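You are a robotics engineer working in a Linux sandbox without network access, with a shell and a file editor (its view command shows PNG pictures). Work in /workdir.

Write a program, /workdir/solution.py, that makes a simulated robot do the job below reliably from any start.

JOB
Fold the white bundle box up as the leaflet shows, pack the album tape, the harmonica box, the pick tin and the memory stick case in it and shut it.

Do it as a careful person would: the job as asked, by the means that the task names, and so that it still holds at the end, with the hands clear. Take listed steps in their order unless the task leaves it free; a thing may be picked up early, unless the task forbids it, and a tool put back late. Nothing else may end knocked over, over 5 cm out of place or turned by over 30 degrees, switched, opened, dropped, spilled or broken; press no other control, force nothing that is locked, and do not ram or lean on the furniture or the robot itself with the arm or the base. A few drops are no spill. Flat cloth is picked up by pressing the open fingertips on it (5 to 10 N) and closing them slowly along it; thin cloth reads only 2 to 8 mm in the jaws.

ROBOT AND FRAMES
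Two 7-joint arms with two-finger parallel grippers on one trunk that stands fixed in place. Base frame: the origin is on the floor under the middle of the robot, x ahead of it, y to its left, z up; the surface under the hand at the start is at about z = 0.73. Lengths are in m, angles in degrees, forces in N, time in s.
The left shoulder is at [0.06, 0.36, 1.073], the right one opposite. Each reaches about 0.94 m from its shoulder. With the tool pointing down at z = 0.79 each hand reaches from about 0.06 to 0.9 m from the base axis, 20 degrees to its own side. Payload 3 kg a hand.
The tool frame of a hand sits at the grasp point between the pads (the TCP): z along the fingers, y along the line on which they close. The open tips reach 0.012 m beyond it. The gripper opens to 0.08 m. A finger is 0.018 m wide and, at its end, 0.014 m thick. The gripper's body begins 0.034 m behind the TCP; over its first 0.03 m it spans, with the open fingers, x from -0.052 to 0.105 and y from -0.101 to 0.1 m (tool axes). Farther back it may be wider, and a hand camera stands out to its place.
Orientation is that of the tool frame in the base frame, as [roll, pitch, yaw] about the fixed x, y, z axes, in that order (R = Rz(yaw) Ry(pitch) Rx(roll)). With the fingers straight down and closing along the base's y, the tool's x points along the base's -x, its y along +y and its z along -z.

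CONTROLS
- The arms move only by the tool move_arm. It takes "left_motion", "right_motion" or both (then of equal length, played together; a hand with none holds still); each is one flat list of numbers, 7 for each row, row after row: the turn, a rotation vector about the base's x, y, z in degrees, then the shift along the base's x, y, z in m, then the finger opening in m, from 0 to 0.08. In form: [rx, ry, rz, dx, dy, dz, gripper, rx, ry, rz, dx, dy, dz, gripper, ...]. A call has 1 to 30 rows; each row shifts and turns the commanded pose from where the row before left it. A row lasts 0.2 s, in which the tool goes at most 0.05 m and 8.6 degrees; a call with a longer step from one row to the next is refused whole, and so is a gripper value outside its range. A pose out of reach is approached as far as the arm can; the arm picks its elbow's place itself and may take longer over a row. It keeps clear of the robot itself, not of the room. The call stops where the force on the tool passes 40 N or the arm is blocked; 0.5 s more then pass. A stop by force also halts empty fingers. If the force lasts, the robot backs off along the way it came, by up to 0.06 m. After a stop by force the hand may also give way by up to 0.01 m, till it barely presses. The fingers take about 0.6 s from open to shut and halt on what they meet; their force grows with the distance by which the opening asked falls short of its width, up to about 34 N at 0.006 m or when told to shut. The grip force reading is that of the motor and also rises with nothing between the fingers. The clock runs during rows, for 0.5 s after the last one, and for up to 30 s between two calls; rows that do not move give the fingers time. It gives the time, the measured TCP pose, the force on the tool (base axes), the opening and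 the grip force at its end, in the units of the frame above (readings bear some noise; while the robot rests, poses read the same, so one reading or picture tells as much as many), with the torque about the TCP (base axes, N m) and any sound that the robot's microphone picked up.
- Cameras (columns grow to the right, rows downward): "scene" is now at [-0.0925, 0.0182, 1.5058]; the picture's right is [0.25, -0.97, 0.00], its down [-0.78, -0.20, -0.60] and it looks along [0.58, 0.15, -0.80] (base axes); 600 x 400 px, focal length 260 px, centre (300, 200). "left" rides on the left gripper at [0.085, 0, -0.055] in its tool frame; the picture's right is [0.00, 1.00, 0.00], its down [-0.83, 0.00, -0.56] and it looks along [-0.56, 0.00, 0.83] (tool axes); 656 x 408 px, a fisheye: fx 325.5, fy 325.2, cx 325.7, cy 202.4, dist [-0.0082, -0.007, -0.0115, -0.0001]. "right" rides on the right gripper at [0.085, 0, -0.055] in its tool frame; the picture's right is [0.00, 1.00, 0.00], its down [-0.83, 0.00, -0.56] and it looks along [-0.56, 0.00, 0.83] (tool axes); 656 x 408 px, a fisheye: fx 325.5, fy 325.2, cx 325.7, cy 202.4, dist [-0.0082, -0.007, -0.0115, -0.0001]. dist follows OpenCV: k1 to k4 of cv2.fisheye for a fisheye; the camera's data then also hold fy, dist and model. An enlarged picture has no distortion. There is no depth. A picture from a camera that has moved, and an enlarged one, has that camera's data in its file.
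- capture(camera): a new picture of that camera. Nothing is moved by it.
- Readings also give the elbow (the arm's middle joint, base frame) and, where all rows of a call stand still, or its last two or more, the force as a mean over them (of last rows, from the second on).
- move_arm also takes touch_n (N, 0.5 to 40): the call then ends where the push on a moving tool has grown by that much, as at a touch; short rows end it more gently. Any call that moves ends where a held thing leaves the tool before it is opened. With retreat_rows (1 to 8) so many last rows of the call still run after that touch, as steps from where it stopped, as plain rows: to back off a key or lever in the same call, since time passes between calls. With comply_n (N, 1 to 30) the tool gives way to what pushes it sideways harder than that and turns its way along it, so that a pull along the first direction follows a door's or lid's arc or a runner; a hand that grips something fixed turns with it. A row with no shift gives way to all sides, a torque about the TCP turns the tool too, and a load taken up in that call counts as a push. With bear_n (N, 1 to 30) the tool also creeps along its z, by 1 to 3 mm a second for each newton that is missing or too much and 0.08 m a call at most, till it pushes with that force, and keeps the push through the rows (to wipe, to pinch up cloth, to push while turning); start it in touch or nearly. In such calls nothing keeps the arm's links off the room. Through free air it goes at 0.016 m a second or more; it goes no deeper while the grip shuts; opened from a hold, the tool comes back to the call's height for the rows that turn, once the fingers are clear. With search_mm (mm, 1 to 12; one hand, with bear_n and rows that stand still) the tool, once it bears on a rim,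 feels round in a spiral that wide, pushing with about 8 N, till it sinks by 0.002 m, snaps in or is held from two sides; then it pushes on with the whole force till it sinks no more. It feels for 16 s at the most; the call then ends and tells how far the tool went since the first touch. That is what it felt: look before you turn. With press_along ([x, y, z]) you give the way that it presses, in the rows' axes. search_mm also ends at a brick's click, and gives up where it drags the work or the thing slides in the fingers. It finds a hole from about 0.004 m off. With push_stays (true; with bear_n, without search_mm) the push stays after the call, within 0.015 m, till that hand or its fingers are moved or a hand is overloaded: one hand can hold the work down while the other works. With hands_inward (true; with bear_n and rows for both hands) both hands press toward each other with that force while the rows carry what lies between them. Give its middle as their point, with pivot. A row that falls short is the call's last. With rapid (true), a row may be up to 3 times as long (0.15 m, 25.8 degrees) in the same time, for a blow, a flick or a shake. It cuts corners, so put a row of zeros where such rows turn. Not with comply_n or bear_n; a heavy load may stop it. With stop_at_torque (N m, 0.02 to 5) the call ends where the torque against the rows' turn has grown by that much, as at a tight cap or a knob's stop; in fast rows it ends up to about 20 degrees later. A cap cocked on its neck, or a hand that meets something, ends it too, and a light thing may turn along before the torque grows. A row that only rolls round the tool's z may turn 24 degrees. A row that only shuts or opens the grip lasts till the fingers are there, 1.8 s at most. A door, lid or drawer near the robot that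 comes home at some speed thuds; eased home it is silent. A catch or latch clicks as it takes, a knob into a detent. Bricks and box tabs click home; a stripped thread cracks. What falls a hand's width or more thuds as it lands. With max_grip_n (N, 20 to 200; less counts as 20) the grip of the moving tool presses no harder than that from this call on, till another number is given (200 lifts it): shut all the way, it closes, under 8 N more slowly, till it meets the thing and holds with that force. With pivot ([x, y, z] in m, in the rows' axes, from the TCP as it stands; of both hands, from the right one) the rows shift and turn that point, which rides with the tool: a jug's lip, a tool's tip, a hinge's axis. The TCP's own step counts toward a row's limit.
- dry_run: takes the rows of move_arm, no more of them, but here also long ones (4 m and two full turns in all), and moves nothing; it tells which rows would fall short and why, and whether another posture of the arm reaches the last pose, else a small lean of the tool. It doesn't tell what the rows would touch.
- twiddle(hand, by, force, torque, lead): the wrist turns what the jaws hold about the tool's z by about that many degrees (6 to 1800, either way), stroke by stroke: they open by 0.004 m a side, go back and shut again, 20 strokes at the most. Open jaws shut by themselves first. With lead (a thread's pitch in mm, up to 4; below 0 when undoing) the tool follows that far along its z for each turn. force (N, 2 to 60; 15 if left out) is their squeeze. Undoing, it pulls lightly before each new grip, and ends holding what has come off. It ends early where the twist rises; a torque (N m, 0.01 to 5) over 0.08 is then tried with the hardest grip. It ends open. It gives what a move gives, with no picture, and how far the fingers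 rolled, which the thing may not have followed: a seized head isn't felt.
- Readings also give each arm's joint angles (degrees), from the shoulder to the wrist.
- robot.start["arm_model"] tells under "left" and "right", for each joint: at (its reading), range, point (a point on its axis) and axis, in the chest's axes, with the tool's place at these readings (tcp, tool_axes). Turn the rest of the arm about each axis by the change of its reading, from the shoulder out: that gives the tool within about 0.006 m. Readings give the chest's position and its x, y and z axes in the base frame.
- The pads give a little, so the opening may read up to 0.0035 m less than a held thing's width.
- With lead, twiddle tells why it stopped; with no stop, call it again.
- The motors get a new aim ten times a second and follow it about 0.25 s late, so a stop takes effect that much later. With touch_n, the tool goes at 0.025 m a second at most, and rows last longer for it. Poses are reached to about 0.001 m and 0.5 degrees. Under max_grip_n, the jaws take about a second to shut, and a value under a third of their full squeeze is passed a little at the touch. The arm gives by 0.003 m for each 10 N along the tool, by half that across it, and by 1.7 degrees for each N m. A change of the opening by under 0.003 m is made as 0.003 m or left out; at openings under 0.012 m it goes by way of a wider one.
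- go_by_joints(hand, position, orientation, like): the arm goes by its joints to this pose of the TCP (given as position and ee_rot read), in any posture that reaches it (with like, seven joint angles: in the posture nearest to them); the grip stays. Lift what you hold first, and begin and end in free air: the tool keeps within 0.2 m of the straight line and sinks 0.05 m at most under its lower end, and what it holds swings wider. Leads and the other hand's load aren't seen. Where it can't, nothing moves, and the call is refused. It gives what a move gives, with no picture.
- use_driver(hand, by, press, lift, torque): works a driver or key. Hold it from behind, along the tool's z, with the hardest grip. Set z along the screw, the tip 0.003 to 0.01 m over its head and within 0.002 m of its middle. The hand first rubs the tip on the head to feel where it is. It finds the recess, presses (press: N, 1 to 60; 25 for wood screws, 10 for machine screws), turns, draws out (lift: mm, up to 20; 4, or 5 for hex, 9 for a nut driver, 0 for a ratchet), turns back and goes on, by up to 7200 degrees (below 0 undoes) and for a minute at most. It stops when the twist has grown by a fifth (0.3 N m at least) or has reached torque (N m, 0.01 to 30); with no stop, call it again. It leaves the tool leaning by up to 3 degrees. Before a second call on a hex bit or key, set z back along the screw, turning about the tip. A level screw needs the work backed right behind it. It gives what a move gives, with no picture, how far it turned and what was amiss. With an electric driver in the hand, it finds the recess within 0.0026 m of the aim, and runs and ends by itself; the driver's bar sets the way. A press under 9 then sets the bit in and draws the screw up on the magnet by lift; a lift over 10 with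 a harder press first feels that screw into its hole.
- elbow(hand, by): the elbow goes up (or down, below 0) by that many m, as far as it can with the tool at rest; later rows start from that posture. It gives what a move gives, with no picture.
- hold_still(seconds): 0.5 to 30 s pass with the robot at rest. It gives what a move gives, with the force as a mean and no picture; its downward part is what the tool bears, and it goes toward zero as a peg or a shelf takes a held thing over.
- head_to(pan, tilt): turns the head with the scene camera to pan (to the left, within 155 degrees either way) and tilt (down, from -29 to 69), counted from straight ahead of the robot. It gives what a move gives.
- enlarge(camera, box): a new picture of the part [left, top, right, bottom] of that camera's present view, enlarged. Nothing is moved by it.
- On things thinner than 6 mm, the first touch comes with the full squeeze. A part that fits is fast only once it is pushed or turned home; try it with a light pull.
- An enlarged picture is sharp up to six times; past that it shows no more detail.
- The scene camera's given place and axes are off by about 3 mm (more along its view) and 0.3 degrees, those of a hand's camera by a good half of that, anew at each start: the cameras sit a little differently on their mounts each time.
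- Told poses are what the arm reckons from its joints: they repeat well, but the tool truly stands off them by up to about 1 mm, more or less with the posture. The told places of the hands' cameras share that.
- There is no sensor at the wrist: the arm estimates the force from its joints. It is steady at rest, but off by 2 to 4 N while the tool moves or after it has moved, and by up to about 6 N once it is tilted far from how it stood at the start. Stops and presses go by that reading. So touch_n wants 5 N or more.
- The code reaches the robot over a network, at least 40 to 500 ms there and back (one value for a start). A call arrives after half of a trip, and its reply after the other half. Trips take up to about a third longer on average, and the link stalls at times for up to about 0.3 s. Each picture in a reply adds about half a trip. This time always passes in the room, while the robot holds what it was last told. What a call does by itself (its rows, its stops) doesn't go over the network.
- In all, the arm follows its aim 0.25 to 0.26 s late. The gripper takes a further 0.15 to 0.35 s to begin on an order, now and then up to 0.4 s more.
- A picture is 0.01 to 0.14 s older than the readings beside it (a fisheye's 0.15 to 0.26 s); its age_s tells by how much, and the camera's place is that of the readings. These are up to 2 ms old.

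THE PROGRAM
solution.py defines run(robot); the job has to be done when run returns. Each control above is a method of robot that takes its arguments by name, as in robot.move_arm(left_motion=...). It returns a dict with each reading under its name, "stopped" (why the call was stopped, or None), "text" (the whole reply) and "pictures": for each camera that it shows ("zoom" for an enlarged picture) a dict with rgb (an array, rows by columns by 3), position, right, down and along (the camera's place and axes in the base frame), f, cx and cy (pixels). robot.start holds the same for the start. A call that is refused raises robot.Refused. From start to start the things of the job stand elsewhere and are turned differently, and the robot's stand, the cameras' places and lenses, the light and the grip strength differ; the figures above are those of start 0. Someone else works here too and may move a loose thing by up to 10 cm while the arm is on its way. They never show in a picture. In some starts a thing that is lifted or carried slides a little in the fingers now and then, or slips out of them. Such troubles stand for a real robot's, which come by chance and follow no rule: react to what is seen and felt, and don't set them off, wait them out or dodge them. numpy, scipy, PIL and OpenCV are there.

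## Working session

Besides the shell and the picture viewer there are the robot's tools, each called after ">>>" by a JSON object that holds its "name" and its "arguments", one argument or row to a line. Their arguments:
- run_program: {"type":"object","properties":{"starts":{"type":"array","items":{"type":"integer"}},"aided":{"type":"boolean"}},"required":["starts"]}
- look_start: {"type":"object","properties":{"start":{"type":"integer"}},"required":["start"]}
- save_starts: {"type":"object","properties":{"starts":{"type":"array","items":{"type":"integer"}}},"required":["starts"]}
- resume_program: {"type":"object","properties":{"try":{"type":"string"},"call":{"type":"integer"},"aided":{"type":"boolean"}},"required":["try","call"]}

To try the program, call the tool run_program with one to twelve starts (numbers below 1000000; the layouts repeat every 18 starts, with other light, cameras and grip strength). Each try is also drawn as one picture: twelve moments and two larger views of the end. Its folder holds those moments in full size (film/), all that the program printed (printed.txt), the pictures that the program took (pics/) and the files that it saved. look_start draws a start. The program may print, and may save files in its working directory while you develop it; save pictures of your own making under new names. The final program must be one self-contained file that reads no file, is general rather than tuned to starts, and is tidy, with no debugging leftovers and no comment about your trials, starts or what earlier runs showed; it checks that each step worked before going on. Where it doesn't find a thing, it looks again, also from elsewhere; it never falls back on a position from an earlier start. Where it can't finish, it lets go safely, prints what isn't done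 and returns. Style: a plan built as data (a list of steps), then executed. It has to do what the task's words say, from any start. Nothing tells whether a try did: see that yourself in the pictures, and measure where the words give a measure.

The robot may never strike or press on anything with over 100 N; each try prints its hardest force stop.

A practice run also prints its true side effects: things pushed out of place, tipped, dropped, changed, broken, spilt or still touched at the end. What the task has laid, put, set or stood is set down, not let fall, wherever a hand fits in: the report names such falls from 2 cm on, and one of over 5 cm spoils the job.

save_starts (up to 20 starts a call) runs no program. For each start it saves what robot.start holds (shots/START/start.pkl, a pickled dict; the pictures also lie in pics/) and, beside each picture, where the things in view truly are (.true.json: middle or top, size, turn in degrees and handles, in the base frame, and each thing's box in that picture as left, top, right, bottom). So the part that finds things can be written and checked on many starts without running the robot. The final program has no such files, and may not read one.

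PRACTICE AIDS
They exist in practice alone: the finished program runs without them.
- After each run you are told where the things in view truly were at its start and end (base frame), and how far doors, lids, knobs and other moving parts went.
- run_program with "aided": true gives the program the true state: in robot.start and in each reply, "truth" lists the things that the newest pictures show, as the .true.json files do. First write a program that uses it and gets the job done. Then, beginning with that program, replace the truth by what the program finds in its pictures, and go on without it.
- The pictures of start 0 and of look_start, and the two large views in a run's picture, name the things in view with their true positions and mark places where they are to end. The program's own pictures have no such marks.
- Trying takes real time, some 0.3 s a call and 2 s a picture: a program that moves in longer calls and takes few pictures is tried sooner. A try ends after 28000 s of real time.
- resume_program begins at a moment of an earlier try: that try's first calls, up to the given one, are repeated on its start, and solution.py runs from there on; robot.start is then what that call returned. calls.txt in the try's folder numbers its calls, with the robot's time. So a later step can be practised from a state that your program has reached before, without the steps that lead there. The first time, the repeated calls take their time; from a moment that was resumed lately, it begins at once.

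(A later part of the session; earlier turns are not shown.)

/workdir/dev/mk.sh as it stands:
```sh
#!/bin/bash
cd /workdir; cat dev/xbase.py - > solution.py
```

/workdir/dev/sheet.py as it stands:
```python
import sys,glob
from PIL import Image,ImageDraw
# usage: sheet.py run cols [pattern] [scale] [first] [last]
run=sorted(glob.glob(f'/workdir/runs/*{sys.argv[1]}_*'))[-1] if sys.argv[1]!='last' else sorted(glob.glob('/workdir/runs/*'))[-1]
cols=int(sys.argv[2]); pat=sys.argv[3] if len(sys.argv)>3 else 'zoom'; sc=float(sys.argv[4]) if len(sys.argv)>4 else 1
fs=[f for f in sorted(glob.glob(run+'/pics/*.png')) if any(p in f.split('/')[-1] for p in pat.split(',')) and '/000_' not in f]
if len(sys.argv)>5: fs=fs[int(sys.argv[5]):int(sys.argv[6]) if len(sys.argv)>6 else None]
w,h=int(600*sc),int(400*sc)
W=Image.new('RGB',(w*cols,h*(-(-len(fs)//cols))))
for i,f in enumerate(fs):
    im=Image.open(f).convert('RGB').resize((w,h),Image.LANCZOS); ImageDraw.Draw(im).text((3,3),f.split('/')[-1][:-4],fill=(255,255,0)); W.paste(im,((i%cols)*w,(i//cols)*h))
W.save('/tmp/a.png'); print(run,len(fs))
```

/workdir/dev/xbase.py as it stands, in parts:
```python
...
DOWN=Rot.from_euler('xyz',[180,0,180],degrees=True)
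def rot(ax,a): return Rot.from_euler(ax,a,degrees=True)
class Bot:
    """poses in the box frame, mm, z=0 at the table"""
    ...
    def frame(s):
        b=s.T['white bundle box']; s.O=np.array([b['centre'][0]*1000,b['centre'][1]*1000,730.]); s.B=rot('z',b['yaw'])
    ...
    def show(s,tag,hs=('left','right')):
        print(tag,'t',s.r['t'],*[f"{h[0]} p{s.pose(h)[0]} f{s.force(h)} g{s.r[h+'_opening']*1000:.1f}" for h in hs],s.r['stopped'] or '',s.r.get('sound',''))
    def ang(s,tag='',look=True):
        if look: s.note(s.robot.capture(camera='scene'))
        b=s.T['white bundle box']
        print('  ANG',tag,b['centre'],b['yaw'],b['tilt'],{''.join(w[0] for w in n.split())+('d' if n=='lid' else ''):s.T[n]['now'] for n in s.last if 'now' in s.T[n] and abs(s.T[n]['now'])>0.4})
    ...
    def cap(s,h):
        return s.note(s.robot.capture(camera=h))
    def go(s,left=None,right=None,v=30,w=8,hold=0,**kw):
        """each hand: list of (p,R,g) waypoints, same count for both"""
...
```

>>> {"name": "run_program", "arguments": {
  "starts": [0],
  "aided": true
}}

```text
start 0: the program ran to its end; ended at 42 s after 31 calls; force stops 1, the hardest at 40 N; side effects: bundle is still touched; picture: runs/007_start0/film.png
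truly, at the start (base frame, m): white bundle box middle [0.558, 0.235, 0.731], turned 19.0 degrees; album tape middle [0.609, -0.096, 0.773], turned -91.0 degrees; white bundle box inside top [0.558, 0.236, 0.733], turned 19.0 degrees; harmonica box middle [0.519, -0.094, 0.751], turned -91.0 degrees; pick tin middle [0.435, -0.041, 0.748], turned -91.0 degrees; memory stick case middle [0.433, -0.136, 0.747], turned -91.0 degrees; bundle goods board middle [0.514, -0.093, 0.742], turned -91.0 degrees; white bundle box back wall middle [0.522, 0.341, 0.731], turned to -0.0 degrees (shut 90.0, open 0.0); white bundle box right back ear middle [0.647, 0.383, 0.731], turned to 0.0 degrees (shut 90.0, open 0.0); white bundle box right side middle [0.683, 0.278, 0.731], turned to 0.0 degrees (shut 90.0, open 0.0); white bundle box lid middle [0.487, 0.442, 0.731], turned to 0.0 degrees (shut 90.0, open 0.0); white bundle box left back ear middle [0.397, 0.298, 0.731], turned to 0.0 degrees (shut 90.0, open 0.0); white bundle box right lid wing middle [0.602, 0.485, 0.731], turned to 0.0 degrees (shut 90.0, open 0.0); white bundle box left side middle [0.433, 0.192, 0.731], turned to 0.0 degrees (shut 90.0, open 0.0); white bundle box front wall middle [0.595, 0.128, 0.731], turned to -0.0 degrees (shut 90.0, open 0.0); white bundle box left lid wing middle [0.371, 0.406, 0.731], turned to 0.0 degrees (shut 90.0, open 0.0)
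truly, at the end (base frame, m): white bundle box middle [0.563, 0.235, 0.731], turned 20.0 degrees; album tape middle [0.609, -0.096, 0.773], turned -91.0 degrees; white bundle box inside top [0.563, 0.237, 0.733], turned 20.0 degrees; harmonica box middle [0.519, -0.094, 0.751], turned -91.0 degrees; pick tin middle [0.435, -0.041, 0.748], turned -91.0 degrees; memory stick case middle [0.433, -0.136, 0.747], turned -91.0 degrees; white bundle box left front ear middle [0.476, 0.085, 0.732], turned to 0.0 degrees (shut 90.0, open 0.0); white bundle box left side middle [0.439, 0.191, 0.732], turned to 0.0 degrees (shut 90.0, open 0.0); white bundle box right back ear middle [0.65, 0.384, 0.732], turned to 0.6 degrees (shut 90.0, open 0.0); white bundle box back wall middle [0.526, 0.341, 0.731], turned to 0.0 degrees (shut 90.0, open 0.0); white bundle box right side middle [0.688, 0.279, 0.732], turned to 0.1 degrees (shut 90.0, open 0.0); white bundle box front wall middle [0.601, 0.129, 0.732], turned to 0.0 degrees (shut 90.0, open 0.0); white bundle box right lid wing middle [0.604, 0.485, 0.732], turned to 0.0 degrees (shut 90.0, open 0.0); white bundle box lid middle [0.49, 0.442, 0.731], turned to -0.0 degrees (shut 90.0, open 0.0); white bundle box wall top middle [0.61, 0.102, 0.732], turned to -0.0 degrees (shut 90.0, open 0.0); white bundle box left back ear middle [0.401, 0.296, 0.732], turned to 0.1 degrees (shut 90.0, open 0.0)
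truly, parts that move: white bundle box back wall turns from 90 (shut) to 0 (open) degrees: -0 at the start, -0 to 0.5 on the way, 0 at the end; white bundle box right back ear turns from 90 (shut) to 0 (open) degrees: 0 at the start, 0 to 0.6 on the way, 0.6 at the end; white bundle box right side turns from 90 (shut) to 0 (open) degrees: 0 at the start, 0 to 0.1 on the way, 0.1 at the end; white bundle box lid turns from 90 (shut) to 0 (open) degrees: 0 at the start, -0.1 to 0 on the way, -0 at the end; white bundle box left back ear turns from 90 (shut) to 0 (open) degrees: 0 at the start, 0 to 0.1 on the way, 0.1 at the end; white bundle box right lid wing turns from 90 (shut) to 0 (open) degrees: 0 at the start, 0 to 0 on the way, 0 at the end; white bundle box left side turns from 90 (shut) to 0 (open) degrees: 0 at the start, 0 to 9.4 on the way, 0 at the end; white bundle box front wall turns from 90 (shut) to 0 (open) degrees: -0 at the start, -0 to -0 on the way, 0 at the end
down t 7.7 l p[69.7 70.  15.3] f[-5.5  3.  19.2] g0.0 r p[-184.9  -60.    25.7] f[-0.3 -1.3 -0.3] g0.0  
outer t 9.9 r p[-180.8  -59.6   13.1] f[ 0.6 -2.3 -0.1] g0.0  
edge t 12.2 r p[-168.4  -60.2   12.8] f[-4.8 -3.   2.1] g0.0  
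5 t 13.8 r p[-168.2  -60.2   14.8] f[-3.3 -3.2 -0.5] g0.0  
  ANG 5 [0.561, 0.235, 0.731] 19.0 0 {'ls': 2.4}
10 t 15.7 r p[-166.9  -60.7   18.6] f[-4.3 -4.9 -1.3] g0.0  
  ANG 10 [0.561, 0.235, 0.731] 19.0 0 {'ls': 6.4}
15 t 17.6 r p[-166.2  -60.8   22.8] f[-4.  -5.2 -1.6] g0.0  
  ANG 15 [0.562, 0.235, 0.732] 19.0 0 {'ls': 9.4, 'bw': 0.5}
STOP stopped in row 3 (left hand): the force on the tool passed its limit at 40 N (the readings are from after the stop); the commanded pose is now the measured one
20 t 19.2 r p[-164.8  -60.9   25.3] f[ 0.4 -2.7  0.3] g0.0 stopped in row 3 (left hand): the force on the tool passed its limit at 40 N (the readings are from after the stop); the commanded pose is now the measured one 
  ANG 20 [0.563, 0.235, 0.731] 20.0 0 {'rbe': 0.6}
30 t 21.5 r p[-161.   -59.9   34.6] f[ 0.6 -2.1 -0.6] g0.0  
  ANG 30 [0.563, 0.235, 0.731] 20.0 0 {'rbe': 0.6}
  ANG free [0.563, 0.235, 0.731] 20.0 0 {'rbe': 0.6}
pad t 27.6 r p[-127.4  -60.4   14.7] f[ 0.1 -2.2 -0.2] g80.0  
edge t 29.9 r p[-113.7  -59.9   14.8] f[ 0.3 -3.3 -1.5] g80.0  
5 t 31.4 r p[-113.8  -59.8   17.8] f[ 0.4 -3.  -0.8] g80.0  
  ANG 5 [0.563, 0.235, 0.731] 20.0 0 {'rbe': 0.6}
10 t 33.4 r p[-113.2  -59.7   21.5] f[ 0.2 -2.3 -1.5] g80.0  
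  ANG 10 [0.563, 0.235, 0.731] 20.0 0 {'rbe': 0.6}
15 t 35.3 r p[-111.8  -60.    25.4] f[-0.4 -1.8 -1.3] g80.0  
  ANG 15 [0.563, 0.235, 0.731] 20.0 0 {'rbe': 0.6}
20 t 37.2 r p[-110.4  -59.8   28.9] f[-0.  -1.7 -2.2] g80.0  
  ANG 20 [0.563, 0.235, 0.731] 20.0 0 {'rbe': 0.6}
30 t 39.3 r p[-107.7  -59.9   36.8] f[-1.2 -2.  -0.5] g80.0  
  ANG 30 [0.563, 0.235, 0.731] 20.0 0 {'rbe': 0.6}
  ANG free [0.563, 0.235, 0.731] 20.0 0 {'rbe': 0.6}
```

```bash
cd /workdir; python3 dev/sheet.py last 4 right 0.75
```

```text
/workdir/runs/007_start0 12
```

View /tmp/a.png

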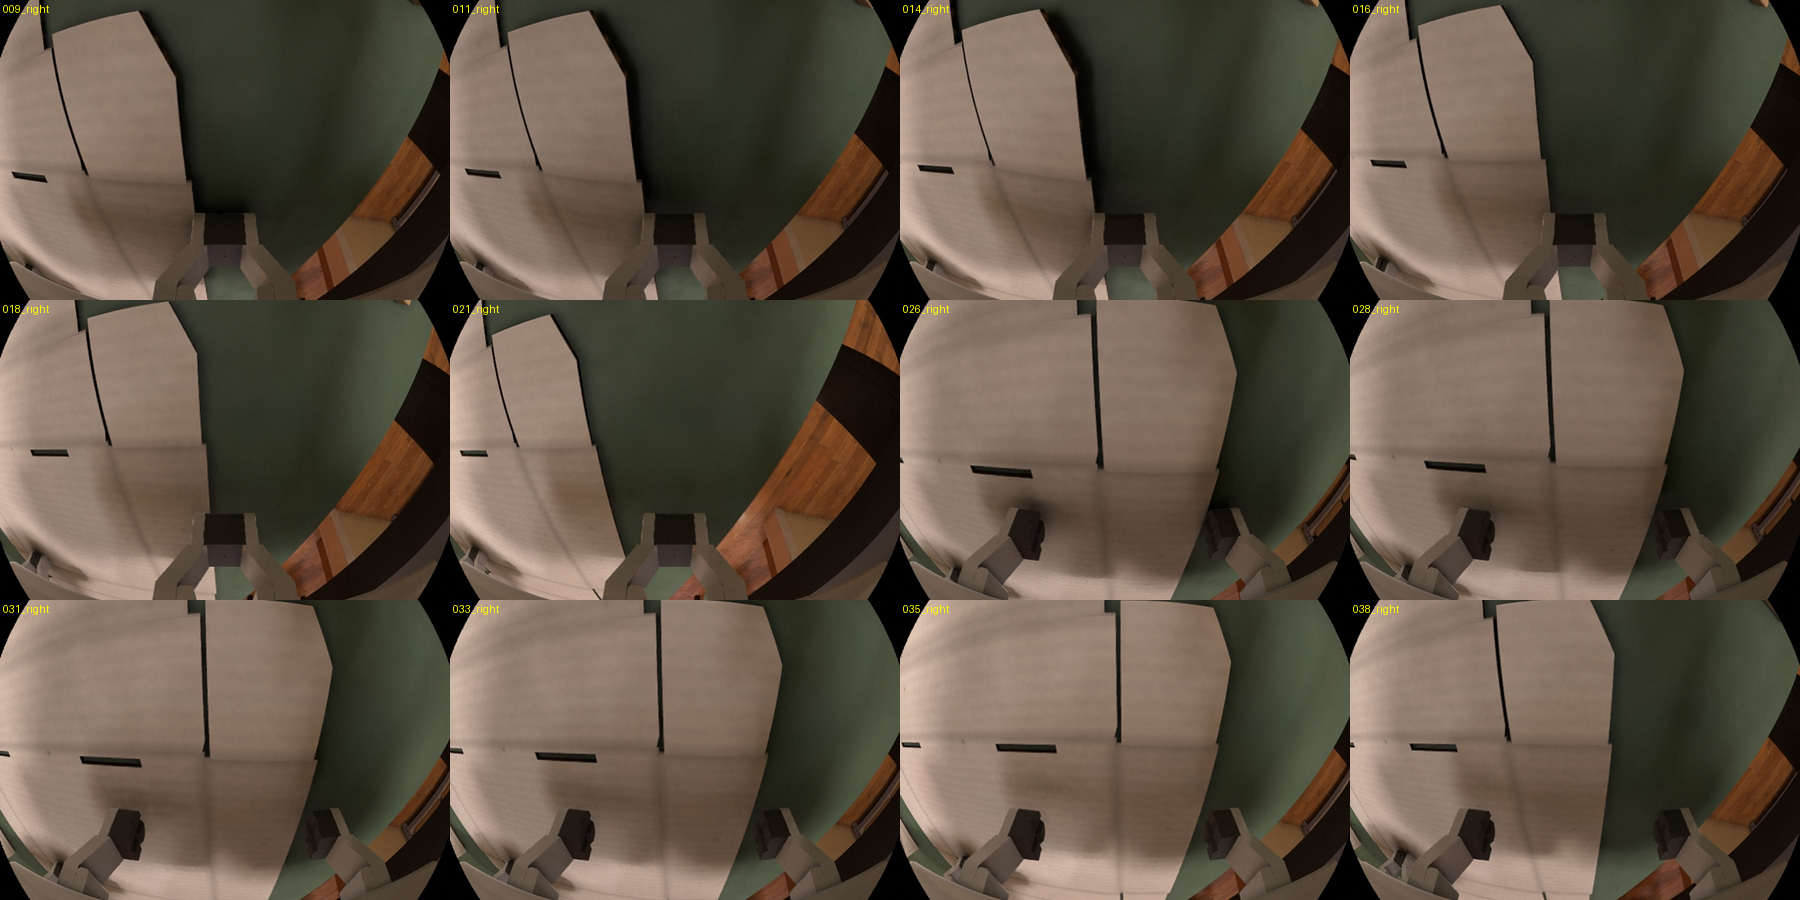

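```bash
cd /workdir; dev/mk.sh <<'E'
def run(robot):
    b=Bot(robot); b.frame()
    R0=rot('z',90)*DOWN    # camera toward -v, tool y = -u
    L=rot('y',15)*rot('z',-90)*DOWN
    b.go(left=[((-50,72,120),L,0)],right=((-175,-65,120),R0,0))
    b.go(left=[((-50,72,25),L,0)],right=[((-185,-65,25),R0,0)])
    b.go(left=[((-50,72,12),L,0)],v=5,hold=2); b.show('down')
    R=R0; off=(0,-13,12.5)
    def at(a,r,z=0):
        a=np.radians(a); return (np.array([-106.5-r*np.cos(a),-65,z+r*np.sin(a)])-R.apply(off),R,0)
    def rep(t): b.show(t); b.cap('right'); b.ang(t,False)
    b.go(right=[at(0,60,30),at(0,60,0)],v=10,hold=2); b.show('outer')
    b.go(right=[at(0,53),at(0,46)],v=3,hold=2); b.show('edge')
    for a in (10,20,30,40):
        b.go(right=[at(a-5,46),at(a,46-a/10)],v=3,hold=2); rep(a)
    b.go(right=[at(40,35),at(30,35),at(15,35),at(10,60)],v=5,hold=2); rep('free')
    robot.hold_still(seconds=10); rep('wait')
    b.go(right=[at(0,60),at(0,48),at(10,40),at(30,35),at(60,35),at(90,35)],v=5,hold=2); rep('90')
    b.go(right=[at(60,35),at(30,35),at(15,35),at(10,60)],v=5,hold=2); rep('free')
    robot.hold_still(seconds=10); rep('wait')
    b.go(right=[at(10,40),at(30,35),at(60,35),at(90,35),at(120,38)],v=5,hold=2); rep('120')
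    b.go(right=[at(90,35),at(60,35),at(30,35),at(15,35),at(10,60)],v=5,hold=2); rep('free')
    robot.hold_still(seconds=10); rep('wait')
E
```

```text
(no output)
```

>>> {"name": "run_program", "arguments": {
  "starts": [0],
  "aided": true
}}

```text
start 0: the program ran to its end; ended at 72 s after 29 calls; force stops 0; side effects: bundle is still touched; picture: runs/008_start0/film.png
truly, at the start (base frame, m): white bundle box middle [0.558, 0.235, 0.731], turned 19.0 degrees; album tape middle [0.609, -0.096, 0.773], turned -91.0 degrees; white bundle box inside top [0.558, 0.236, 0.733], turned 19.0 degrees; harmonica box middle [0.519, -0.094, 0.751], turned -91.0 degrees; pick tin middle [0.435, -0.041, 0.748], turned -91.0 degrees; memory stick case middle [0.433, -0.136, 0.747], turned -91.0 degrees; bundle goods board middle [0.514, -0.093, 0.742], turned -91.0 degrees; white bundle box back wall middle [0.522, 0.341, 0.731], turned to -0.0 degrees (shut 90.0, open 0.0); white bundle box right back ear middle [0.647, 0.383, 0.731], turned to 0.0 degrees (shut 90.0, open 0.0); white bundle box right side middle [0.683, 0.278, 0.731], turned to 0.0 degrees (shut 90.0, open 0.0); white bundle box lid middle [0.487, 0.442, 0.731], turned to 0.0 degrees (shut 90.0, open 0.0); white bundle box left back ear middle [0.397, 0.298, 0.731], turned to 0.0 degrees (shut 90.0, open 0.0); white bundle box right lid wing middle [0.602, 0.485, 0.731], turned to 0.0 degrees (shut 90.0, open 0.0); white bundle box left side middle [0.433, 0.192, 0.731], turned to 0.0 degrees (shut 90.0, open 0.0); white bundle box front wall middle [0.595, 0.128, 0.731], turned to -0.0 degrees (shut 90.0, open 0.0); white bundle box left lid wing middle [0.371, 0.406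, 0.731], turned to 0.0 degrees (shut 90.0, open 0.0)
truly, at the end (base frame, m): white bundle box middle [0.562, 0.236, 0.731], turned 20.0 degrees; album tape middle [0.609, -0.096, 0.773], turned -91.0 degrees; white bundle box inside top [0.561, 0.238, 0.733], turned 20.0 degrees; harmonica box middle [0.519, -0.094, 0.751], turned -91.0 degrees; pick tin middle [0.435, -0.041, 0.748], turned -91.0 degrees; memory stick case middle [0.433, -0.136, 0.747], turned -91.0 degrees; white bundle box left front ear middle [0.475, 0.086, 0.732], turned to 0.0 degrees (shut 90.0, open 0.0); white bundle box back wall middle [0.524, 0.342, 0.731], turned to 0.1 degrees (shut 90.0, open 0.0); white bundle box left side middle [0.437, 0.192, 0.732], turned to 0.5 degrees (shut 90.0, open 0.0); white bundle box left back ear middle [0.4, 0.297, 0.732], turned to 0.1 degrees (shut 90.0, open 0.0); white bundle box front wall middle [0.6, 0.131, 0.732], turned to -0.0 degrees (shut 90.0, open 0.0); white bundle box lid middle [0.488, 0.443, 0.732], turned to -0.1 degrees (shut 90.0, open 0.0); white bundle box left lid wing middle [0.372, 0.405, 0.732], turned to 0.0 degrees (shut 90.0, open 0.0); white bundle box wall top middle [0.609, 0.103, 0.732], turned to -0.0 degrees (shut 90.0, open 0.0); white bundle box inner wall middle [0.619, 0.077, 0.732], turned to -0.0 degrees (shut 90.0, open 0.0); white bundle box right back ear middle [0.648, 0.386, 0.732], turned to 0.4 degrees (shut 90.0, open 0.0)
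truly, parts that move: white bundle box back wall turns from 90 (shut) to 0 (open) degrees: -0 at the start, -0 to 0.1 on the way, 0.1 at the end; white bundle box right back ear turns from 90 (shut) to 0 (open) degrees: 0 at the start, 0 to 0.5 on the way, 0.4 at the end; white bundle box right side turns from 90 (shut) to 0 (open) degrees: 0 at the start, 0 to 0 on the way, 0 at the end; white bundle box lid turns from 90 (shut) to 0 (open) degrees: 0 at the start, -0.1 to 0 on the way, -0.1 at the end; white bundle box left back ear turns from 90 (shut) to 0 (open) degrees: 0 at the start, 0 to 0.1 on the way, 0.1 at the end; white bundle box right lid wing turns from 90 (shut) to 0 (open) degrees: 0 at the start, 0 to 0 on the way, 0 at the end; white bundle box left side turns from 90 (shut) to 0 (open) degrees: 0 at the start, 0 to 6.6 on the way, 0.5 at the end; white bundle box front wall turns from 90 (shut) to 0 (open) degrees: -0 at the start, -0 to -0 on the way, -0 at the end
down t 6.9 l p[-50.9  71.4  16.6] f[-4.3  2.  17. ] g0.0 r p[-185.6  -66.    25.8] f[ 0.3 -1.2  0.2] g0.0  
outer t 9.0 l p[-50.8  71.3  16.6] f[-3.8  1.7 16.8] g0.0 r p[-179.7  -65.5   13.2] f[-0.8 -0.9  1.7] g0.0  
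edge t 11.4 l p[-49.   71.4  16.7] f[ 0.2  1.3 15.1] g0.0 r p[-167.9  -65.8   13.6] f[-4.8 -1.9  1.6] g0.0  
10 t 13.3 l p[-48.3  71.2  16.9] f[ 2.   1.3 14.2] g0.0 r p[-165.5  -66.2   19.2] f[-4. -3. -2.] g0.0  
  ANG 10 [0.562, 0.236, 0.731] 20.0 0 {'ls': 6.6}
20 t 15.6 l p[-48.3  71.2  16.9] f[ 2.1  1.2 14.2] g0.0 r p[-161.   -64.9   28.1] f[ 0.3 -2.9 -0.1] g0.0  
  ANG 20 [0.562, 0.236, 0.731] 20.0 0 {'rbe': 0.5}
30 t 17.9 l p[-48.3  71.1  16.9] f[ 2.2  1.1 14.3] g0.0 r p[-157.2  -65.3   34. ] f[ 0.7 -1.2 -0.7] g0.0  
  ANG 30 [0.562, 0.236, 0.731] 20.0 0 {'rbe': 0.5}
40 t 20.2 l p[-48.4  71.1  16.9] f[ 2.1  1.2 14.4] g0.0 r p[-152.2  -65.5   39.9] f[-0.  -2.2 -0.7] g0.0  
  ANG 40 [0.562, 0.236, 0.731] 20.0 0 {'rbe': 0.5}
free t 24.2 l p[-48.4  71.1  16.9] f[ 2.   1.  14.3] g0.0 r p[-179.1  -65.2   23.2] f[ 0.5 -1.6 -1.1] g0.0  
  ANG free [0.562, 0.236, 0.731] 20.0 0 {'rbe': 0.5}
wait t 24.2 l p[-48.4  71.1  16.9] f[ 2.   1.  14.3] g0.0 r p[-179.1  -65.2   23.2] f[ 0.5 -1.6 -1.1] g0.0  
  ANG wait [0.562, 0.236, 0.731] 20.0 0 {'rbe': 0.5}
SHORT right 20.0 
90 t 39.8 l p[-48.4  71.   16.9] f[ 1.9  0.9 14.3] g0.0 r p[-138.7  -65.6   41.9] f[-0.4 -1.7  0. ] g0.0  
  ANG 90 [0.562, 0.236, 0.731] 20.0 0 {'ls': 0.6, 'rbe': 0.5}
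free t 43.9 l p[-48.4  70.9  16.9] f[ 1.9  0.8 14.2] g0.0 r p[-180.5  -66.    22. ] f[ 0.4 -0.1 -0.5] g0.0  
  ANG free [0.562, 0.236, 0.731] 20.0 0 {'ls': 0.6, 'rbe': 0.5}
wait t 43.9 l p[-48.4  70.9  16.9] f[ 1.9  0.8 14.2] g0.0 r p[-180.5  -66.    22. ] f[ 0.4 -0.1 -0.5] g0.0  
  ANG wait [0.562, 0.236, 0.731] 20.0 0 {'ls': 0.5, 'rbe': 0.5}
SHORT right 38.8 
120 t 58.7 l p[-48.5  70.8  16.9] f[ 1.8  0.6 14.3] g0.0 r p[-139.1  -66.1   42.1] f[ 0.5 -2.3 -0.7] g0.0  
  ANG 120 [0.562, 0.236, 0.731] 20.0 0 {'ls': 0.5, 'rbe': 0.5}
SHORT right 43.8 
free t 60.0 l p[-48.5  70.8  16.9] f[ 1.6  0.6 14.3] g0.0 r p[-139.2  -66.1   42. ] f[ 0.5 -2.3 -0.6] g0.0  
  ANG free [0.562, 0.236, 0.731] 20.0 0 {'ls': 0.5, 'rbe': 0.5}
wait t 60.0 l p[-48.5  70.8  16.9] f[ 1.6  0.6 14.3] g0.0 r p[-139.2  -66.1   42. ] f[ 0.5 -2.3 -0.6] g0.0  
  ANG wait [0.562, 0.236, 0.731] 20.0 0 {'ls': 0.5}
```

```bash
cd /workdir; python3 dev/sheet.py last 4 right 0.6; head -c 1500 $(ls -d runs/* | tail -1)/printed.txt
```

```text
/workdir/runs/008_start0 12
down t 6.9 l p[-50.9  71.4  16.6] f[-4.3  2.  17. ] g0.0 r p[-185.6  -66.    25.8] f[ 0.3 -1.2  0.2] g0.0  
outer t 9.0 l p[-50.8  71.3  16.6] f[-3.8  1.7 16.8] g0.0 r p[-179.7  -65.5   13.2] f[-0.8 -0.9  1.7] g0.0  
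edge t 11.4 l p[-49.   71.4  16.7] f[ 0.2  1.3 15.1] g0.0 r p[-167.9  -65.8   13.6] f[-4.8 -1.9  1.6] g0.0  
10 t 13.3 l p[-48.3  71.2  16.9] f[ 2.   1.3 14.2] g0.0 r p[-165.5  -66.2   19.2] f[-4. -3. -2.] g0.0  
  ANG 10 [0.562, 0.236, 0.731] 20.0 0 {'ls': 6.6}
20 t 15.6 l p[-48.3  71.2  16.9] f[ 2.1  1.2 14.2] g0.0 r p[-161.   -64.9   28.1] f[ 0.3 -2.9 -0.1] g0.0  
  ANG 20 [0.562, 0.236, 0.731] 20.0 0 {'rbe': 0.5}
30 t 17.9 l p[-48.3  71.1  16.9] f[ 2.2  1.1 14.3] g0.0 r p[-157.2  -65.3   34. ] f[ 0.7 -1.2 -0.7] g0.0  
  ANG 30 [0.562, 0.236, 0.731] 20.0 0 {'rbe': 0.5}
40 t 20.2 l p[-48.4  71.1  16.9] f[ 2.1  1.2 14.4] g0.0 r p[-152.2  -65.5   39.9] f[-0.  -2.2 -0.7] g0.0  
  ANG 40 [0.562, 0.236, 0.731] 20.0 0 {'rbe': 0.5}
free t 24.2 l p[-48.4  71.1  16.9] f[ 2.   1.  14.3] g0.0 r p[-179.1  -65.2   23.2] f[ 0.5 -1.6 -1.1] g0.0  
  ANG free [0.562, 0.236, 0.731] 20.0 0 {'rbe': 0.5}
wait t 24.2 l p[-48.4  71.1  16.9] f[ 2.   1.  14.3] g0.0 r p[-179.1  -65.2   23.2] f[ 0.5 -1.6 -1.1] g0.0  
  ANG wait [0.562, 0.236, 0.731] 20.0 0 {'rbe': 0.5}
SHORT right 20.0 
90 t 39.8 l p[-48.4  71.   16.9] f[ 1.9  0.9 14.3] g0.0 r p[-138.7  -65.6   41.9] f[-0.4 -1.7  0. ] g0.0  
  ANG 90 [0.562, 0.236, 0.731] 20.0 0 {'ls': 0.6, 'rbe': 0.5}
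free t 43.9 l p[-48.4  70.9  16.9] 
```

View /tmp/a.png

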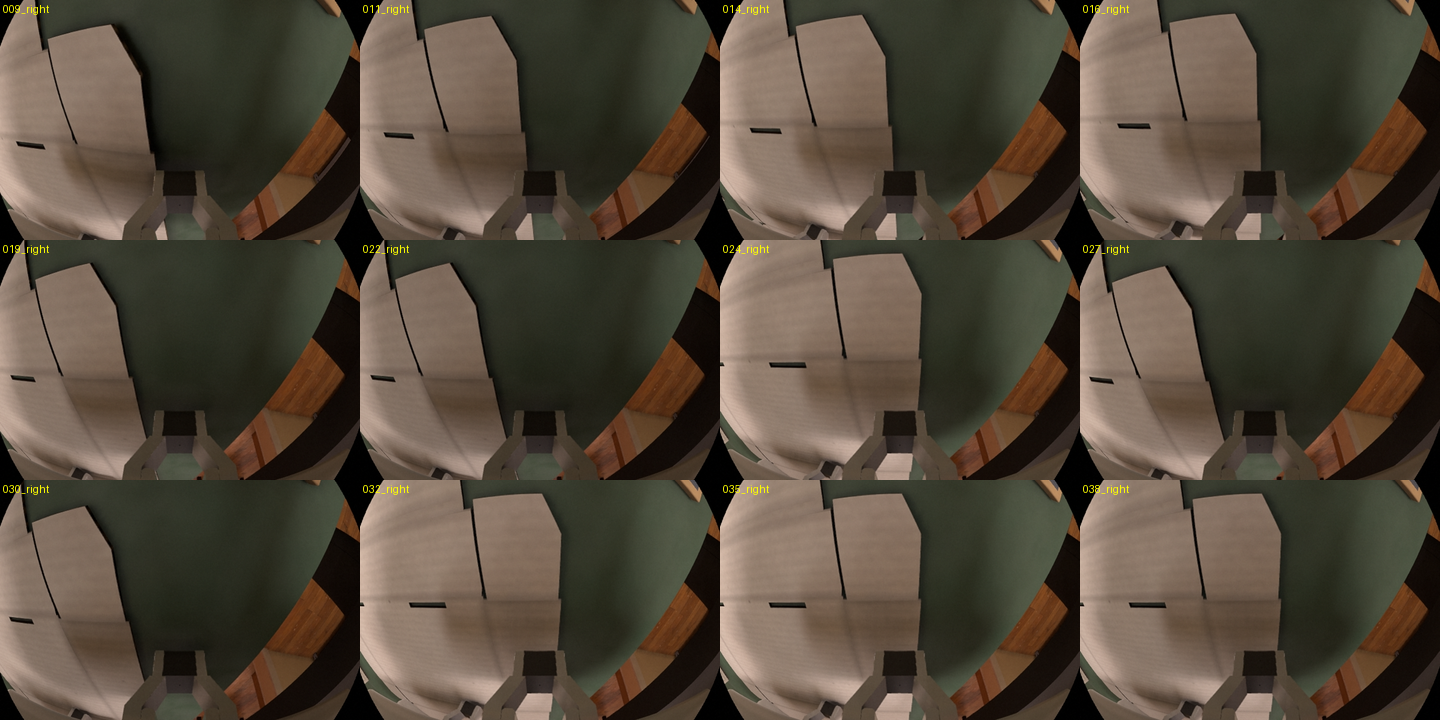

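```bash
cd /workdir; dev/mk.sh <<'E'
def run(robot):
    b=Bot(robot); b.frame()
    R0=rot('z',90)*DOWN    # camera toward -v, tool y = -u
    b.go(left=[((-50,350,250),None,0)])
    def at(phi,g,uA=-82,press=7):
        R=rot('y',phi)*R0
        # pad edge of finger A at uA, lowest corner of A on the card
        pad=R.apply((0,-g/2,12.5)); out=R.apply((0,-g/2-12,12.5))
        return (np.array([uA-pad[0],0,3-press-min(pad[2],out[2])]),R,g)
    def rep(t): b.show(t,['right']); print(b.r['right_finger_force'],b.B.inv().apply(b.r['right_moment'])*100); b.cap('right'); b.ang(t,False)
    b.go(right=[at(-1.7,80,press=-100),at(-1.7,80,press=-10)])
    b.go(right=[at(-1.7,80)],v=5,hold=2); rep('down')
    b.go(right=[at(-1.7,76),at(-1.7,72,-84)],v=1,hold=3); rep('pinch')
    b.go(right=[at(3,72,-84)],v=1,w=2,hold=2); rep('3')
    b.go(right=[at(8,69,-85)],v=1,w=2,hold=2); rep('8')
    b.go(right=[at(14,66,-86)],v=1,w=2,hold=2); rep('14')
    b.go(right=[at(20,63,-86)],v=1,w=2,hold=2); rep('20')
    b.go(right=[at(20,55,-86)],v=1,w=2,hold=2); rep('20')
    b.go(right=[at(20,45,-86)],v=1,w=2,hold=2); rep('20')
    b.go(right=[at(20,35,-86)],v=1,w=2,hold=2); rep('20')
    b.go(right=[at(15,55,-86),at(5,80,-86)],v=1,w=2,hold=2); rep('free')
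    robot.hold_still(seconds=10); rep('wait')
E
```

```text
(no output)
```

>>> {"name": "run_program", "arguments": {
  "starts": [0],
  "aided": true
}}

```text
start 0: the program ran to its end; ended at 51 s after 25 calls; force stops 0; side effects: bundle is still touched; picture: runs/009_start0/film.png
truly, at the start (base frame, m): white bundle box middle [0.558, 0.235, 0.731], turned 19.0 degrees; album tape middle [0.609, -0.096, 0.773], turned -91.0 degrees; white bundle box inside top [0.558, 0.236, 0.733], turned 19.0 degrees; harmonica box middle [0.519, -0.094, 0.751], turned -91.0 degrees; pick tin middle [0.435, -0.041, 0.748], turned -91.0 degrees; memory stick case middle [0.433, -0.136, 0.747], turned -91.0 degrees; bundle goods board middle [0.514, -0.093, 0.742], turned -91.0 degrees; white bundle box back wall middle [0.522, 0.341, 0.731], turned to -0.0 degrees (shut 90.0, open 0.0); white bundle box right back ear middle [0.647, 0.383, 0.731], turned to 0.0 degrees (shut 90.0, open 0.0); white bundle box right side middle [0.683, 0.278, 0.731], turned to 0.0 degrees (shut 90.0, open 0.0); white bundle box lid middle [0.487, 0.442, 0.731], turned to 0.0 degrees (shut 90.0, open 0.0); white bundle box left back ear middle [0.397, 0.298, 0.731], turned to 0.0 degrees (shut 90.0, open 0.0); white bundle box right lid wing middle [0.602, 0.485, 0.731], turned to 0.0 degrees (shut 90.0, open 0.0); white bundle box left side middle [0.433, 0.192, 0.731], turned to 0.0 degrees (shut 90.0, open 0.0); white bundle box front wall middle [0.595, 0.128, 0.731], turned to -0.0 degrees (shut 90.0, open 0.0); white bundle box left lid wing middle [0.371, 0.406, 0.731], turned to 0.0 degrees (shut 90.0, open 0.0)
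truly, at the end (base frame, m): white bundle box middle [0.56, 0.236, 0.731], turned 19.0 degrees; album tape middle [0.609, -0.096, 0.773], turned -91.0 degrees; white bundle box inside top [0.559, 0.238, 0.733], turned 19.0 degrees; harmonica box middle [0.519, -0.094, 0.751], turned -91.0 degrees; pick tin middle [0.435, -0.041, 0.748], turned -91.0 degrees; memory stick case middle [0.433, -0.136, 0.747], turned -91.0 degrees; white bundle box left side middle [0.435, 0.193, 0.732], turned to 0.7 degrees (shut 90.0, open 0.0); white bundle box left front ear middle [0.471, 0.087, 0.732], turned to -0.0 degrees (shut 90.0, open 0.0); white bundle box left back ear middle [0.399, 0.299, 0.732], turned to 0.2 degrees (shut 90.0, open 0.0); white bundle box front wall middle [0.596, 0.13, 0.732], turned to 0.0 degrees (shut 90.0, open 0.0); white bundle box back wall middle [0.523, 0.343, 0.731], turned to 0.0 degrees (shut 90.0, open 0.0); white bundle box wall top middle [0.606, 0.103, 0.732], turned to -0.0 degrees (shut 90.0, open 0.0); white bundle box inner wall middle [0.615, 0.076, 0.732], turned to -0.0 degrees (shut 90.0, open 0.0); white bundle box left lid wing middle [0.372, 0.407, 0.732], turned to 0.1 degrees (shut 90.0, open 0.0); white bundle box lid middle [0.489, 0.444, 0.732], turned to -0.0 degrees (shut 90.0, open 0.0); white bundle box lid flap middle [0.455, 0.541, 0.732], turned to -0.0 degrees (shut 90.0, open 0.0)
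truly, parts that move: white bundle box back wall turns from 90 (shut) to 0 (open) degrees: -0 at the start, -0 to 0.1 on the way, 0 at the end; white bundle box right back ear turns from 90 (shut) to 0 (open) degrees: 0 at the start, 0 to 0 on the way, 0 at the end; white bundle box right side turns from 90 (shut) to 0 (open) degrees: 0 at the start, 0 to 0.1 on the way, 0.1 at the end; white bundle box lid turns from 90 (shut) to 0 (open) degrees: 0 at the start, -0.1 to 0 on the way, -0 at the end; white bundle box left back ear turns from 90 (shut) to 0 (open) degrees: 0 at the start, 0 to 0.2 on the way, 0.2 at the end; white bundle box right lid wing turns from 90 (shut) to 0 (open) degrees: 0 at the start, 0 to 0 on the way, 0 at the end; white bundle box left side turns from 90 (shut) to 0 (open) degrees: 0 at the start, 0 to 5 on the way, 0.7 at the end; white bundle box front wall turns from 90 (shut) to 0 (open) degrees: -0 at the start, -0 to 0.1 on the way, 0 at the end
down t 8.7 r p[-122.4   -0.3   13.6] f[-5.4 -5.6 10.8] g80.0  
0.1 [26.8 -5.   9. ]
  ANG down [0.558, 0.235, 0.731] 19.0 0 {}
pinch t 11.4 r p[-120.4    0.4   13.6] f[-4.9 -2.2  9.3] g72.6  
2.8 [ 14.   13.1 -10. ]
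  ANG pinch [0.559, 0.236, 0.731] 19.0 0 {}
3 t 13.8 r p[-118.6    0.8   16.1] f[-0.4  1.1  7. ] g72.3  
1.7 [ 10.1 -38.4  -4. ]
  ANG 3 [0.56, 0.236, 0.731] 19.0 0 {'ls': 5.0}
8 t 16.3 r p[-116.5    0.9   20.4] f[-0.8 -0.6  7.5] g69.1  
0.1 [ 16.5 -28.9  -3. ]
  ANG 8 [0.559, 0.236, 0.731] 19.0 0 {'ls': 0.7}
14 t 18.8 r p[-113.6    0.5   24.5] f[-1.1  0.1  7.5] g65.8  
0.1 [  5.3 -43.1  -7. ]
  ANG 14 [0.559, 0.236, 0.731] 19.0 0 {'ls': 0.7}
20 t 21.5 r p[-110.     0.7   28. ] f[-2.6 -2.5 10.2] g61.9  
0.1 [ 33.3 -26.3 -17. ]
  ANG 20 [0.558, 0.236, 0.731] 19.0 0 {'ls': 0.7}
20 t 24.4 r p[-107.9    0.2   26.7] f[-4.5 -2.8 11.3] g53.8  
0.0 [21.4 -8.4  4. ]
  ANG 20 [0.557, 0.235, 0.731] 19.0 0 {'ls': 0.7}
20 t 27.3 r p[-102.2   -0.1   25. ] f[-4.5 -2.9 10.4] g43.7  
0.0 [ 17.5 -19.8 -16. ]
  ANG 20 [0.558, 0.235, 0.731] 19.0 0 {'ls': 0.7}
20 t 30.2 r p[-98.4   0.5  23.3] f[-5.1 -3.7  9.9] g33.6  
0.0 [ 13.1 -20.4  -8. ]
  ANG 20 [0.558, 0.236, 0.731] 18.0 0 {'ls': 0.7}
free t 39.1 r p[-123.1   -0.    17.9] f[ 3.5 -1.4  7.8] g80.0  
0.7 [ -0.9 -30.4 -15. ]
  ANG free [0.56, 0.236, 0.731] 19.0 0 {'ls': 0.7}
wait t 39.1 r p[-123.1   -0.    17.9] f[ 3.5 -1.4  7.8] g80.0  
0.7 [ -0.9 -30.4 -15. ]
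  ANG wait [0.56, 0.236, 0.731] 19.0 0 {'ls': 0.7}
```

```bash
cd /workdir; python3 dev/sheet.py last 4 right 0.6
```

```text
/workdir/runs/009_start0 11
```

View /tmp/a.png

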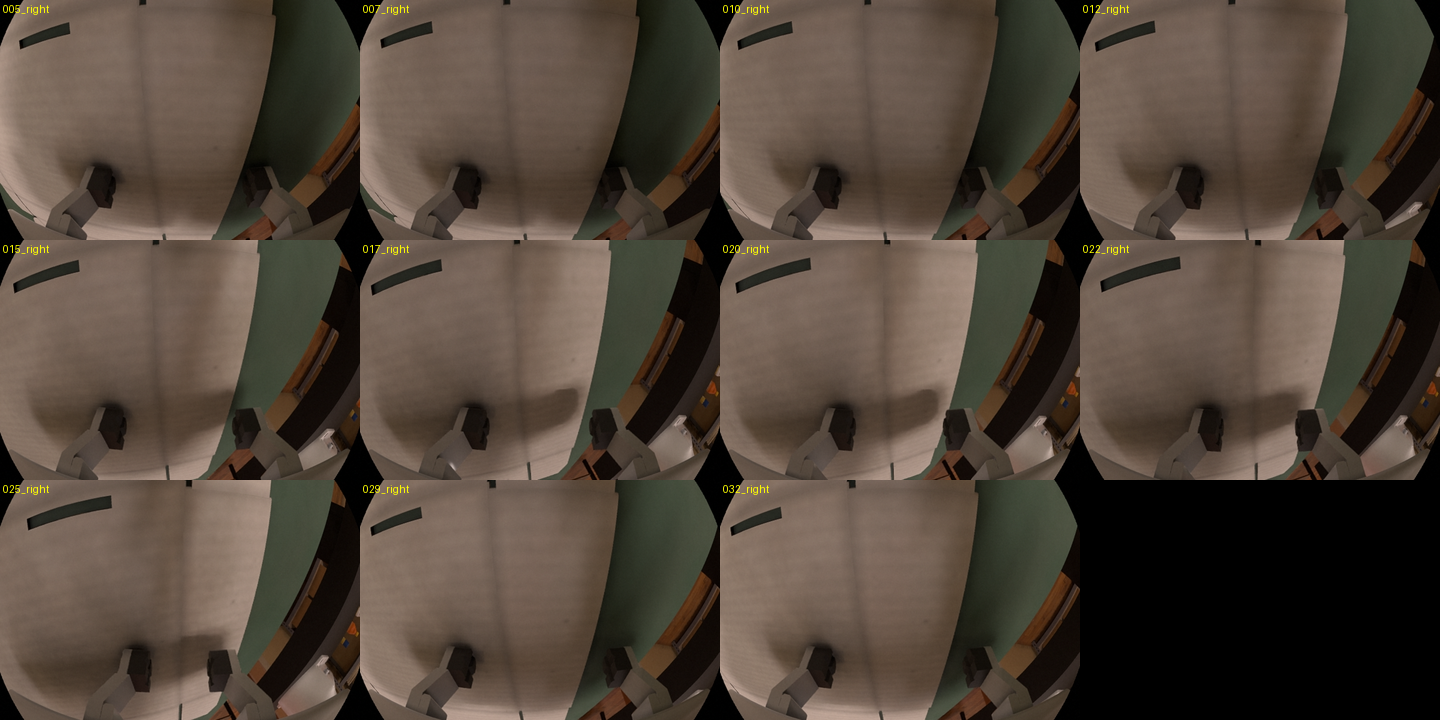

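```bash
cd /workdir; dev/mk.sh <<'E'
def run(robot):
    b=Bot(robot); b.frame()
    R0=rot('z',90)*DOWN    # camera toward -v, tool y = -u
    L=rot('z',-180)*DOWN
    b.go(left=[((60,100,220),rot('z',-90)*DOWN,0),((30,0,120),L,0)],right=((-185,0,120),R0,0))
    b.go(left=[((30,0,25),L,0)],right=[((-185,0,25),R0,0)])
    b.go(left=[((30,0,4),L,0)],v=5,hold=2); b.show('down')
    off=(0,-13,12.5)
    def at(a,r,t=0,z=0):
        R=rot('y',-t)*R0
        a=np.radians(a); return (np.array([-106.5-r*np.cos(a),0,z+r*np.sin(a)])-R.apply(off),R,0)
    def rep(t): b.show(t); b.cap('right'); b.ang(t,False)
    b.go(right=[at(0,60,z=30),at(0,60)],v=10,hold=2); b.show('outer')
    b.go(right=[at(0,53),at(0,39)],v=4,hold=2); b.show('edge')
    b.go(right=[at(10,39),at(20,39,5),at(30,39,10)],v=5); rep(30)
    b.go(right=[at(40,39,20),at(50,37,25)],v=5); rep(50)
    b.go(right=[at(30,37,25),at(20,60,25)],v=5,hold=2); rep('free')
    b.go(right=[at(20,45,25),at(30,37,25),at(60,35,25),at(90,35,30)],v=5,hold=2); rep('90')
    b.go(right=[at(60,35,25),at(30,35,25),at(20,60,25)],v=5,hold=2); rep('free')
    robot.hold_still(seconds=10); rep('wait')
    b.go(right=[at(20,45,25),at(30,35,25),at(60,35,25),at(90,35,30),at(125,40,35)],v=5,hold=2); rep('120')
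    b.go(right=[at(90,35,30),at(60,35,25),at(30,35,25),at(20,60,25)],v=5,hold=2); rep('free')
    robot.hold_still(seconds=10); rep('wait')
E
```

```text
(no output)
```

>>> {"name": "run_program", "arguments": {
  "starts": [0],
  "aided": true
}}

```text
start 0: the program ran to its end; ended at 48 s after 23 calls; force stops 0; side effects: bundle is still touched; picture: runs/010_start0/film.png
truly, at the start (base frame, m): white bundle box middle [0.558, 0.235, 0.731], turned 19.0 degrees; album tape middle [0.609, -0.096, 0.773], turned -91.0 degrees; white bundle box inside top [0.558, 0.236, 0.733], turned 19.0 degrees; harmonica box middle [0.519, -0.094, 0.751], turned -91.0 degrees; pick tin middle [0.435, -0.041, 0.748], turned -91.0 degrees; memory stick case middle [0.433, -0.136, 0.747], turned -91.0 degrees; bundle goods board middle [0.514, -0.093, 0.742], turned -91.0 degrees; white bundle box back wall middle [0.522, 0.341, 0.731], turned to -0.0 degrees (shut 90.0, open 0.0); white bundle box right back ear middle [0.647, 0.383, 0.731], turned to 0.0 degrees (shut 90.0, open 0.0); white bundle box right side middle [0.683, 0.278, 0.731], turned to 0.0 degrees (shut 90.0, open 0.0); white bundle box lid middle [0.487, 0.442, 0.731], turned to 0.0 degrees (shut 90.0, open 0.0); white bundle box left back ear middle [0.397, 0.298, 0.731], turned to 0.0 degrees (shut 90.0, open 0.0); white bundle box right lid wing middle [0.602, 0.485, 0.731], turned to 0.0 degrees (shut 90.0, open 0.0); white bundle box left side middle [0.433, 0.192, 0.731], turned to 0.0 degrees (shut 90.0, open 0.0); white bundle box front wall middle [0.595, 0.128, 0.731], turned to -0.0 degrees (shut 90.0, open 0.0); white bundle box left lid wing middle [0.371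, 0.406, 0.731], turned to 0.0 degrees (shut 90.0, open 0.0)
truly, at the end (base frame, m): white bundle box middle [0.559, 0.234, 0.731], turned 19.0 degrees; album tape middle [0.609, -0.096, 0.773], turned -91.0 degrees; white bundle box inside top [0.559, 0.236, 0.733], turned 19.0 degrees; harmonica box middle [0.519, -0.094, 0.751], turned -91.0 degrees; pick tin middle [0.435, -0.041, 0.748], turned -91.0 degrees; memory stick case middle [0.433, -0.136, 0.747], turned -91.0 degrees; white bundle box left side middle [0.434, 0.192, 0.732], turned to 0.0 degrees (shut 90.0, open 0.0); white bundle box right side middle [0.685, 0.277, 0.731], turned to 0.1 degrees (shut 90.0, open 0.0); white bundle box left back ear middle [0.398, 0.297, 0.732], turned to 0.0 degrees (shut 90.0, open 0.0); white bundle box back wall middle [0.523, 0.34, 0.731], turned to 0.1 degrees (shut 90.0, open 0.0); white bundle box left front ear middle [0.471, 0.085, 0.732], turned to -0.0 degrees (shut 90.0, open 0.0); white bundle box front wall middle [0.596, 0.128, 0.731], turned to 0.0 degrees (shut 90.0, open 0.0); white bundle box wall top middle [0.605, 0.101, 0.732], turned to -0.0 degrees (shut 90.0, open 0.0); white bundle box right back ear middle [0.648, 0.383, 0.732], turned to 0.1 degrees (shut 90.0, open 0.0); white bundle box right front ear middle [0.721, 0.17, 0.732], turned to 0.0 degrees (shut 90.0, open 0.0); white bundle box inner wall middle [0.614, 0.074, 0.732], turned to -0.0 degrees (shut 90.0, open 0.0)
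truly, parts that move: white bundle box back wall turns from 90 (shut) to 0 (open) degrees: -0 at the start, -0 to 0.1 on the way, 0.1 at the end; white bundle box right back ear turns from 90 (shut) to 0 (open) degrees: 0 at the start, 0 to 0.1 on the way, 0.1 at the end; white bundle box right side turns from 90 (shut) to 0 (open) degrees: 0 at the start, 0 to 0.1 on the way, 0.1 at the end; white bundle box lid turns from 90 (shut) to 0 (open) degrees: 0 at the start, 0 to 0 on the way, 0 at the end; white bundle box left back ear turns from 90 (shut) to 0 (open) degrees: 0 at the start, 0 to 0 on the way, 0 at the end; white bundle box right lid wing turns from 90 (shut) to 0 (open) degrees: 0 at the start, 0 to 0 on the way, 0 at the end; white bundle box left side turns from 90 (shut) to 0 (open) degrees: 0 at the start, 0 to 0 on the way, 0 at the end; white bundle box front wall turns from 90 (shut) to 0 (open) degrees: -0 at the start, -0 to -0 on the way, 0 at the end
SHORT left 11.3 
down t 10.5 l p[29.3  0.3 15.3] f[-7.2  7.3 27.9] g0.0 r p[-185.2    0.3   25.8] f[ 0.3 -2.   1.3] g0.0  
SHORT right 15.6 
outer t 11.4 l p[29.3  0.3 15.3] f[-7.2  7.1 28. ] g0.0 r p[-184.7    0.1   27.2] f[ 0.4 -1.7  1.5] g0.0  
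SHORT right 14.5 
edge t 13.3 l p[29.4  0.2 15.3] f[-7.   7.  27.9] g0.0 r p[-173.     0.2   13.2] f[ 0.2 -0.8 -0.5] g0.0  
SHORT right 24.0 
30 t 14.3 l p[29.3  0.2 15.3] f[-7.   6.8 27.6] g0.0 r p[-172.9    0.2   13.3] f[ 0.1 -0.9 -0.5] g0.0  
  ANG 30 [0.559, 0.234, 0.731] 19.0 0 {}
SHORT right 26.2 
50 t 16.0 l p[29.4  0.1 15.3] f[-6.9  6.8 27.9] g0.0 r p[-168.3    0.5   18.4] f[ 0.4 -1.4 -0.1] g0.0  
  ANG 50 [0.559, 0.234, 0.731] 19.0 0 {}
SHORT right 14.4 
free t 17.3 l p[29.4  0.1 15.3] f[-6.5  6.5 27.7] g0.0 r p[-167.9    0.6   18.6] f[ 0.2 -1.5 -0.1] g0.0  
  ANG free [0.559, 0.234, 0.731] 19.0 0 {}
SHORT right 29.4 
90 t 20.2 l p[29.6  0.1 15.3] f[-6.3  6.5 27.6] g0.0 r p[-151.4   -0.7   28.5] f[ 0.1 -2.5 -1.2] g0.0  
  ANG 90 [0.559, 0.234, 0.731] 19.0 0 {}
SHORT right 28.7 
free t 21.6 l p[29.6 -0.  15.3] f[-6.3  6.4 27.7] g0.0 r p[-151.4   -0.7   28.5] f[ 0.  -2.4 -1.1] g0.0  
  ANG free [0.559, 0.234, 0.731] 19.0 0 {}
wait t 21.6 l p[29.6 -0.  15.3] f[-6.3  6.4 27.7] g0.0 r p[-151.4   -0.7   28.5] f[ 0.  -2.4 -1.1] g0.0  
  ANG wait [0.559, 0.234, 0.731] 19.0 0 {}
SHORT right 48.7 
120 t 35.6 l p[29.9 -0.3 15.2] f[-5.4  5.9 27.2] g0.0 r p[-149.2   -0.    26.8] f[ 1.   0.1 -1.5] g0.0  
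  ANG 120 [0.559, 0.234, 0.731] 19.0 0 {}
SHORT right 30.6 
free t 36.9 l p[30.  -0.3 15.2] f[-5.3  5.6 27. ] g0.0 r p[-149.4   -0.1   26.7] f[ 0.9 -0.  -1.5] g0.0  
  ANG free [0.559, 0.234, 0.731] 19.0 0 {}
wait t 36.9 l p[30.  -0.3 15.2] f[-5.3  5.6 27. ] g0.0 r p[-149.4   -0.1   26.7] f[ 0.9 -0.  -1.5] g0.0  
  ANG wait [0.559, 0.234, 0.731] 19.0 0 {}
```

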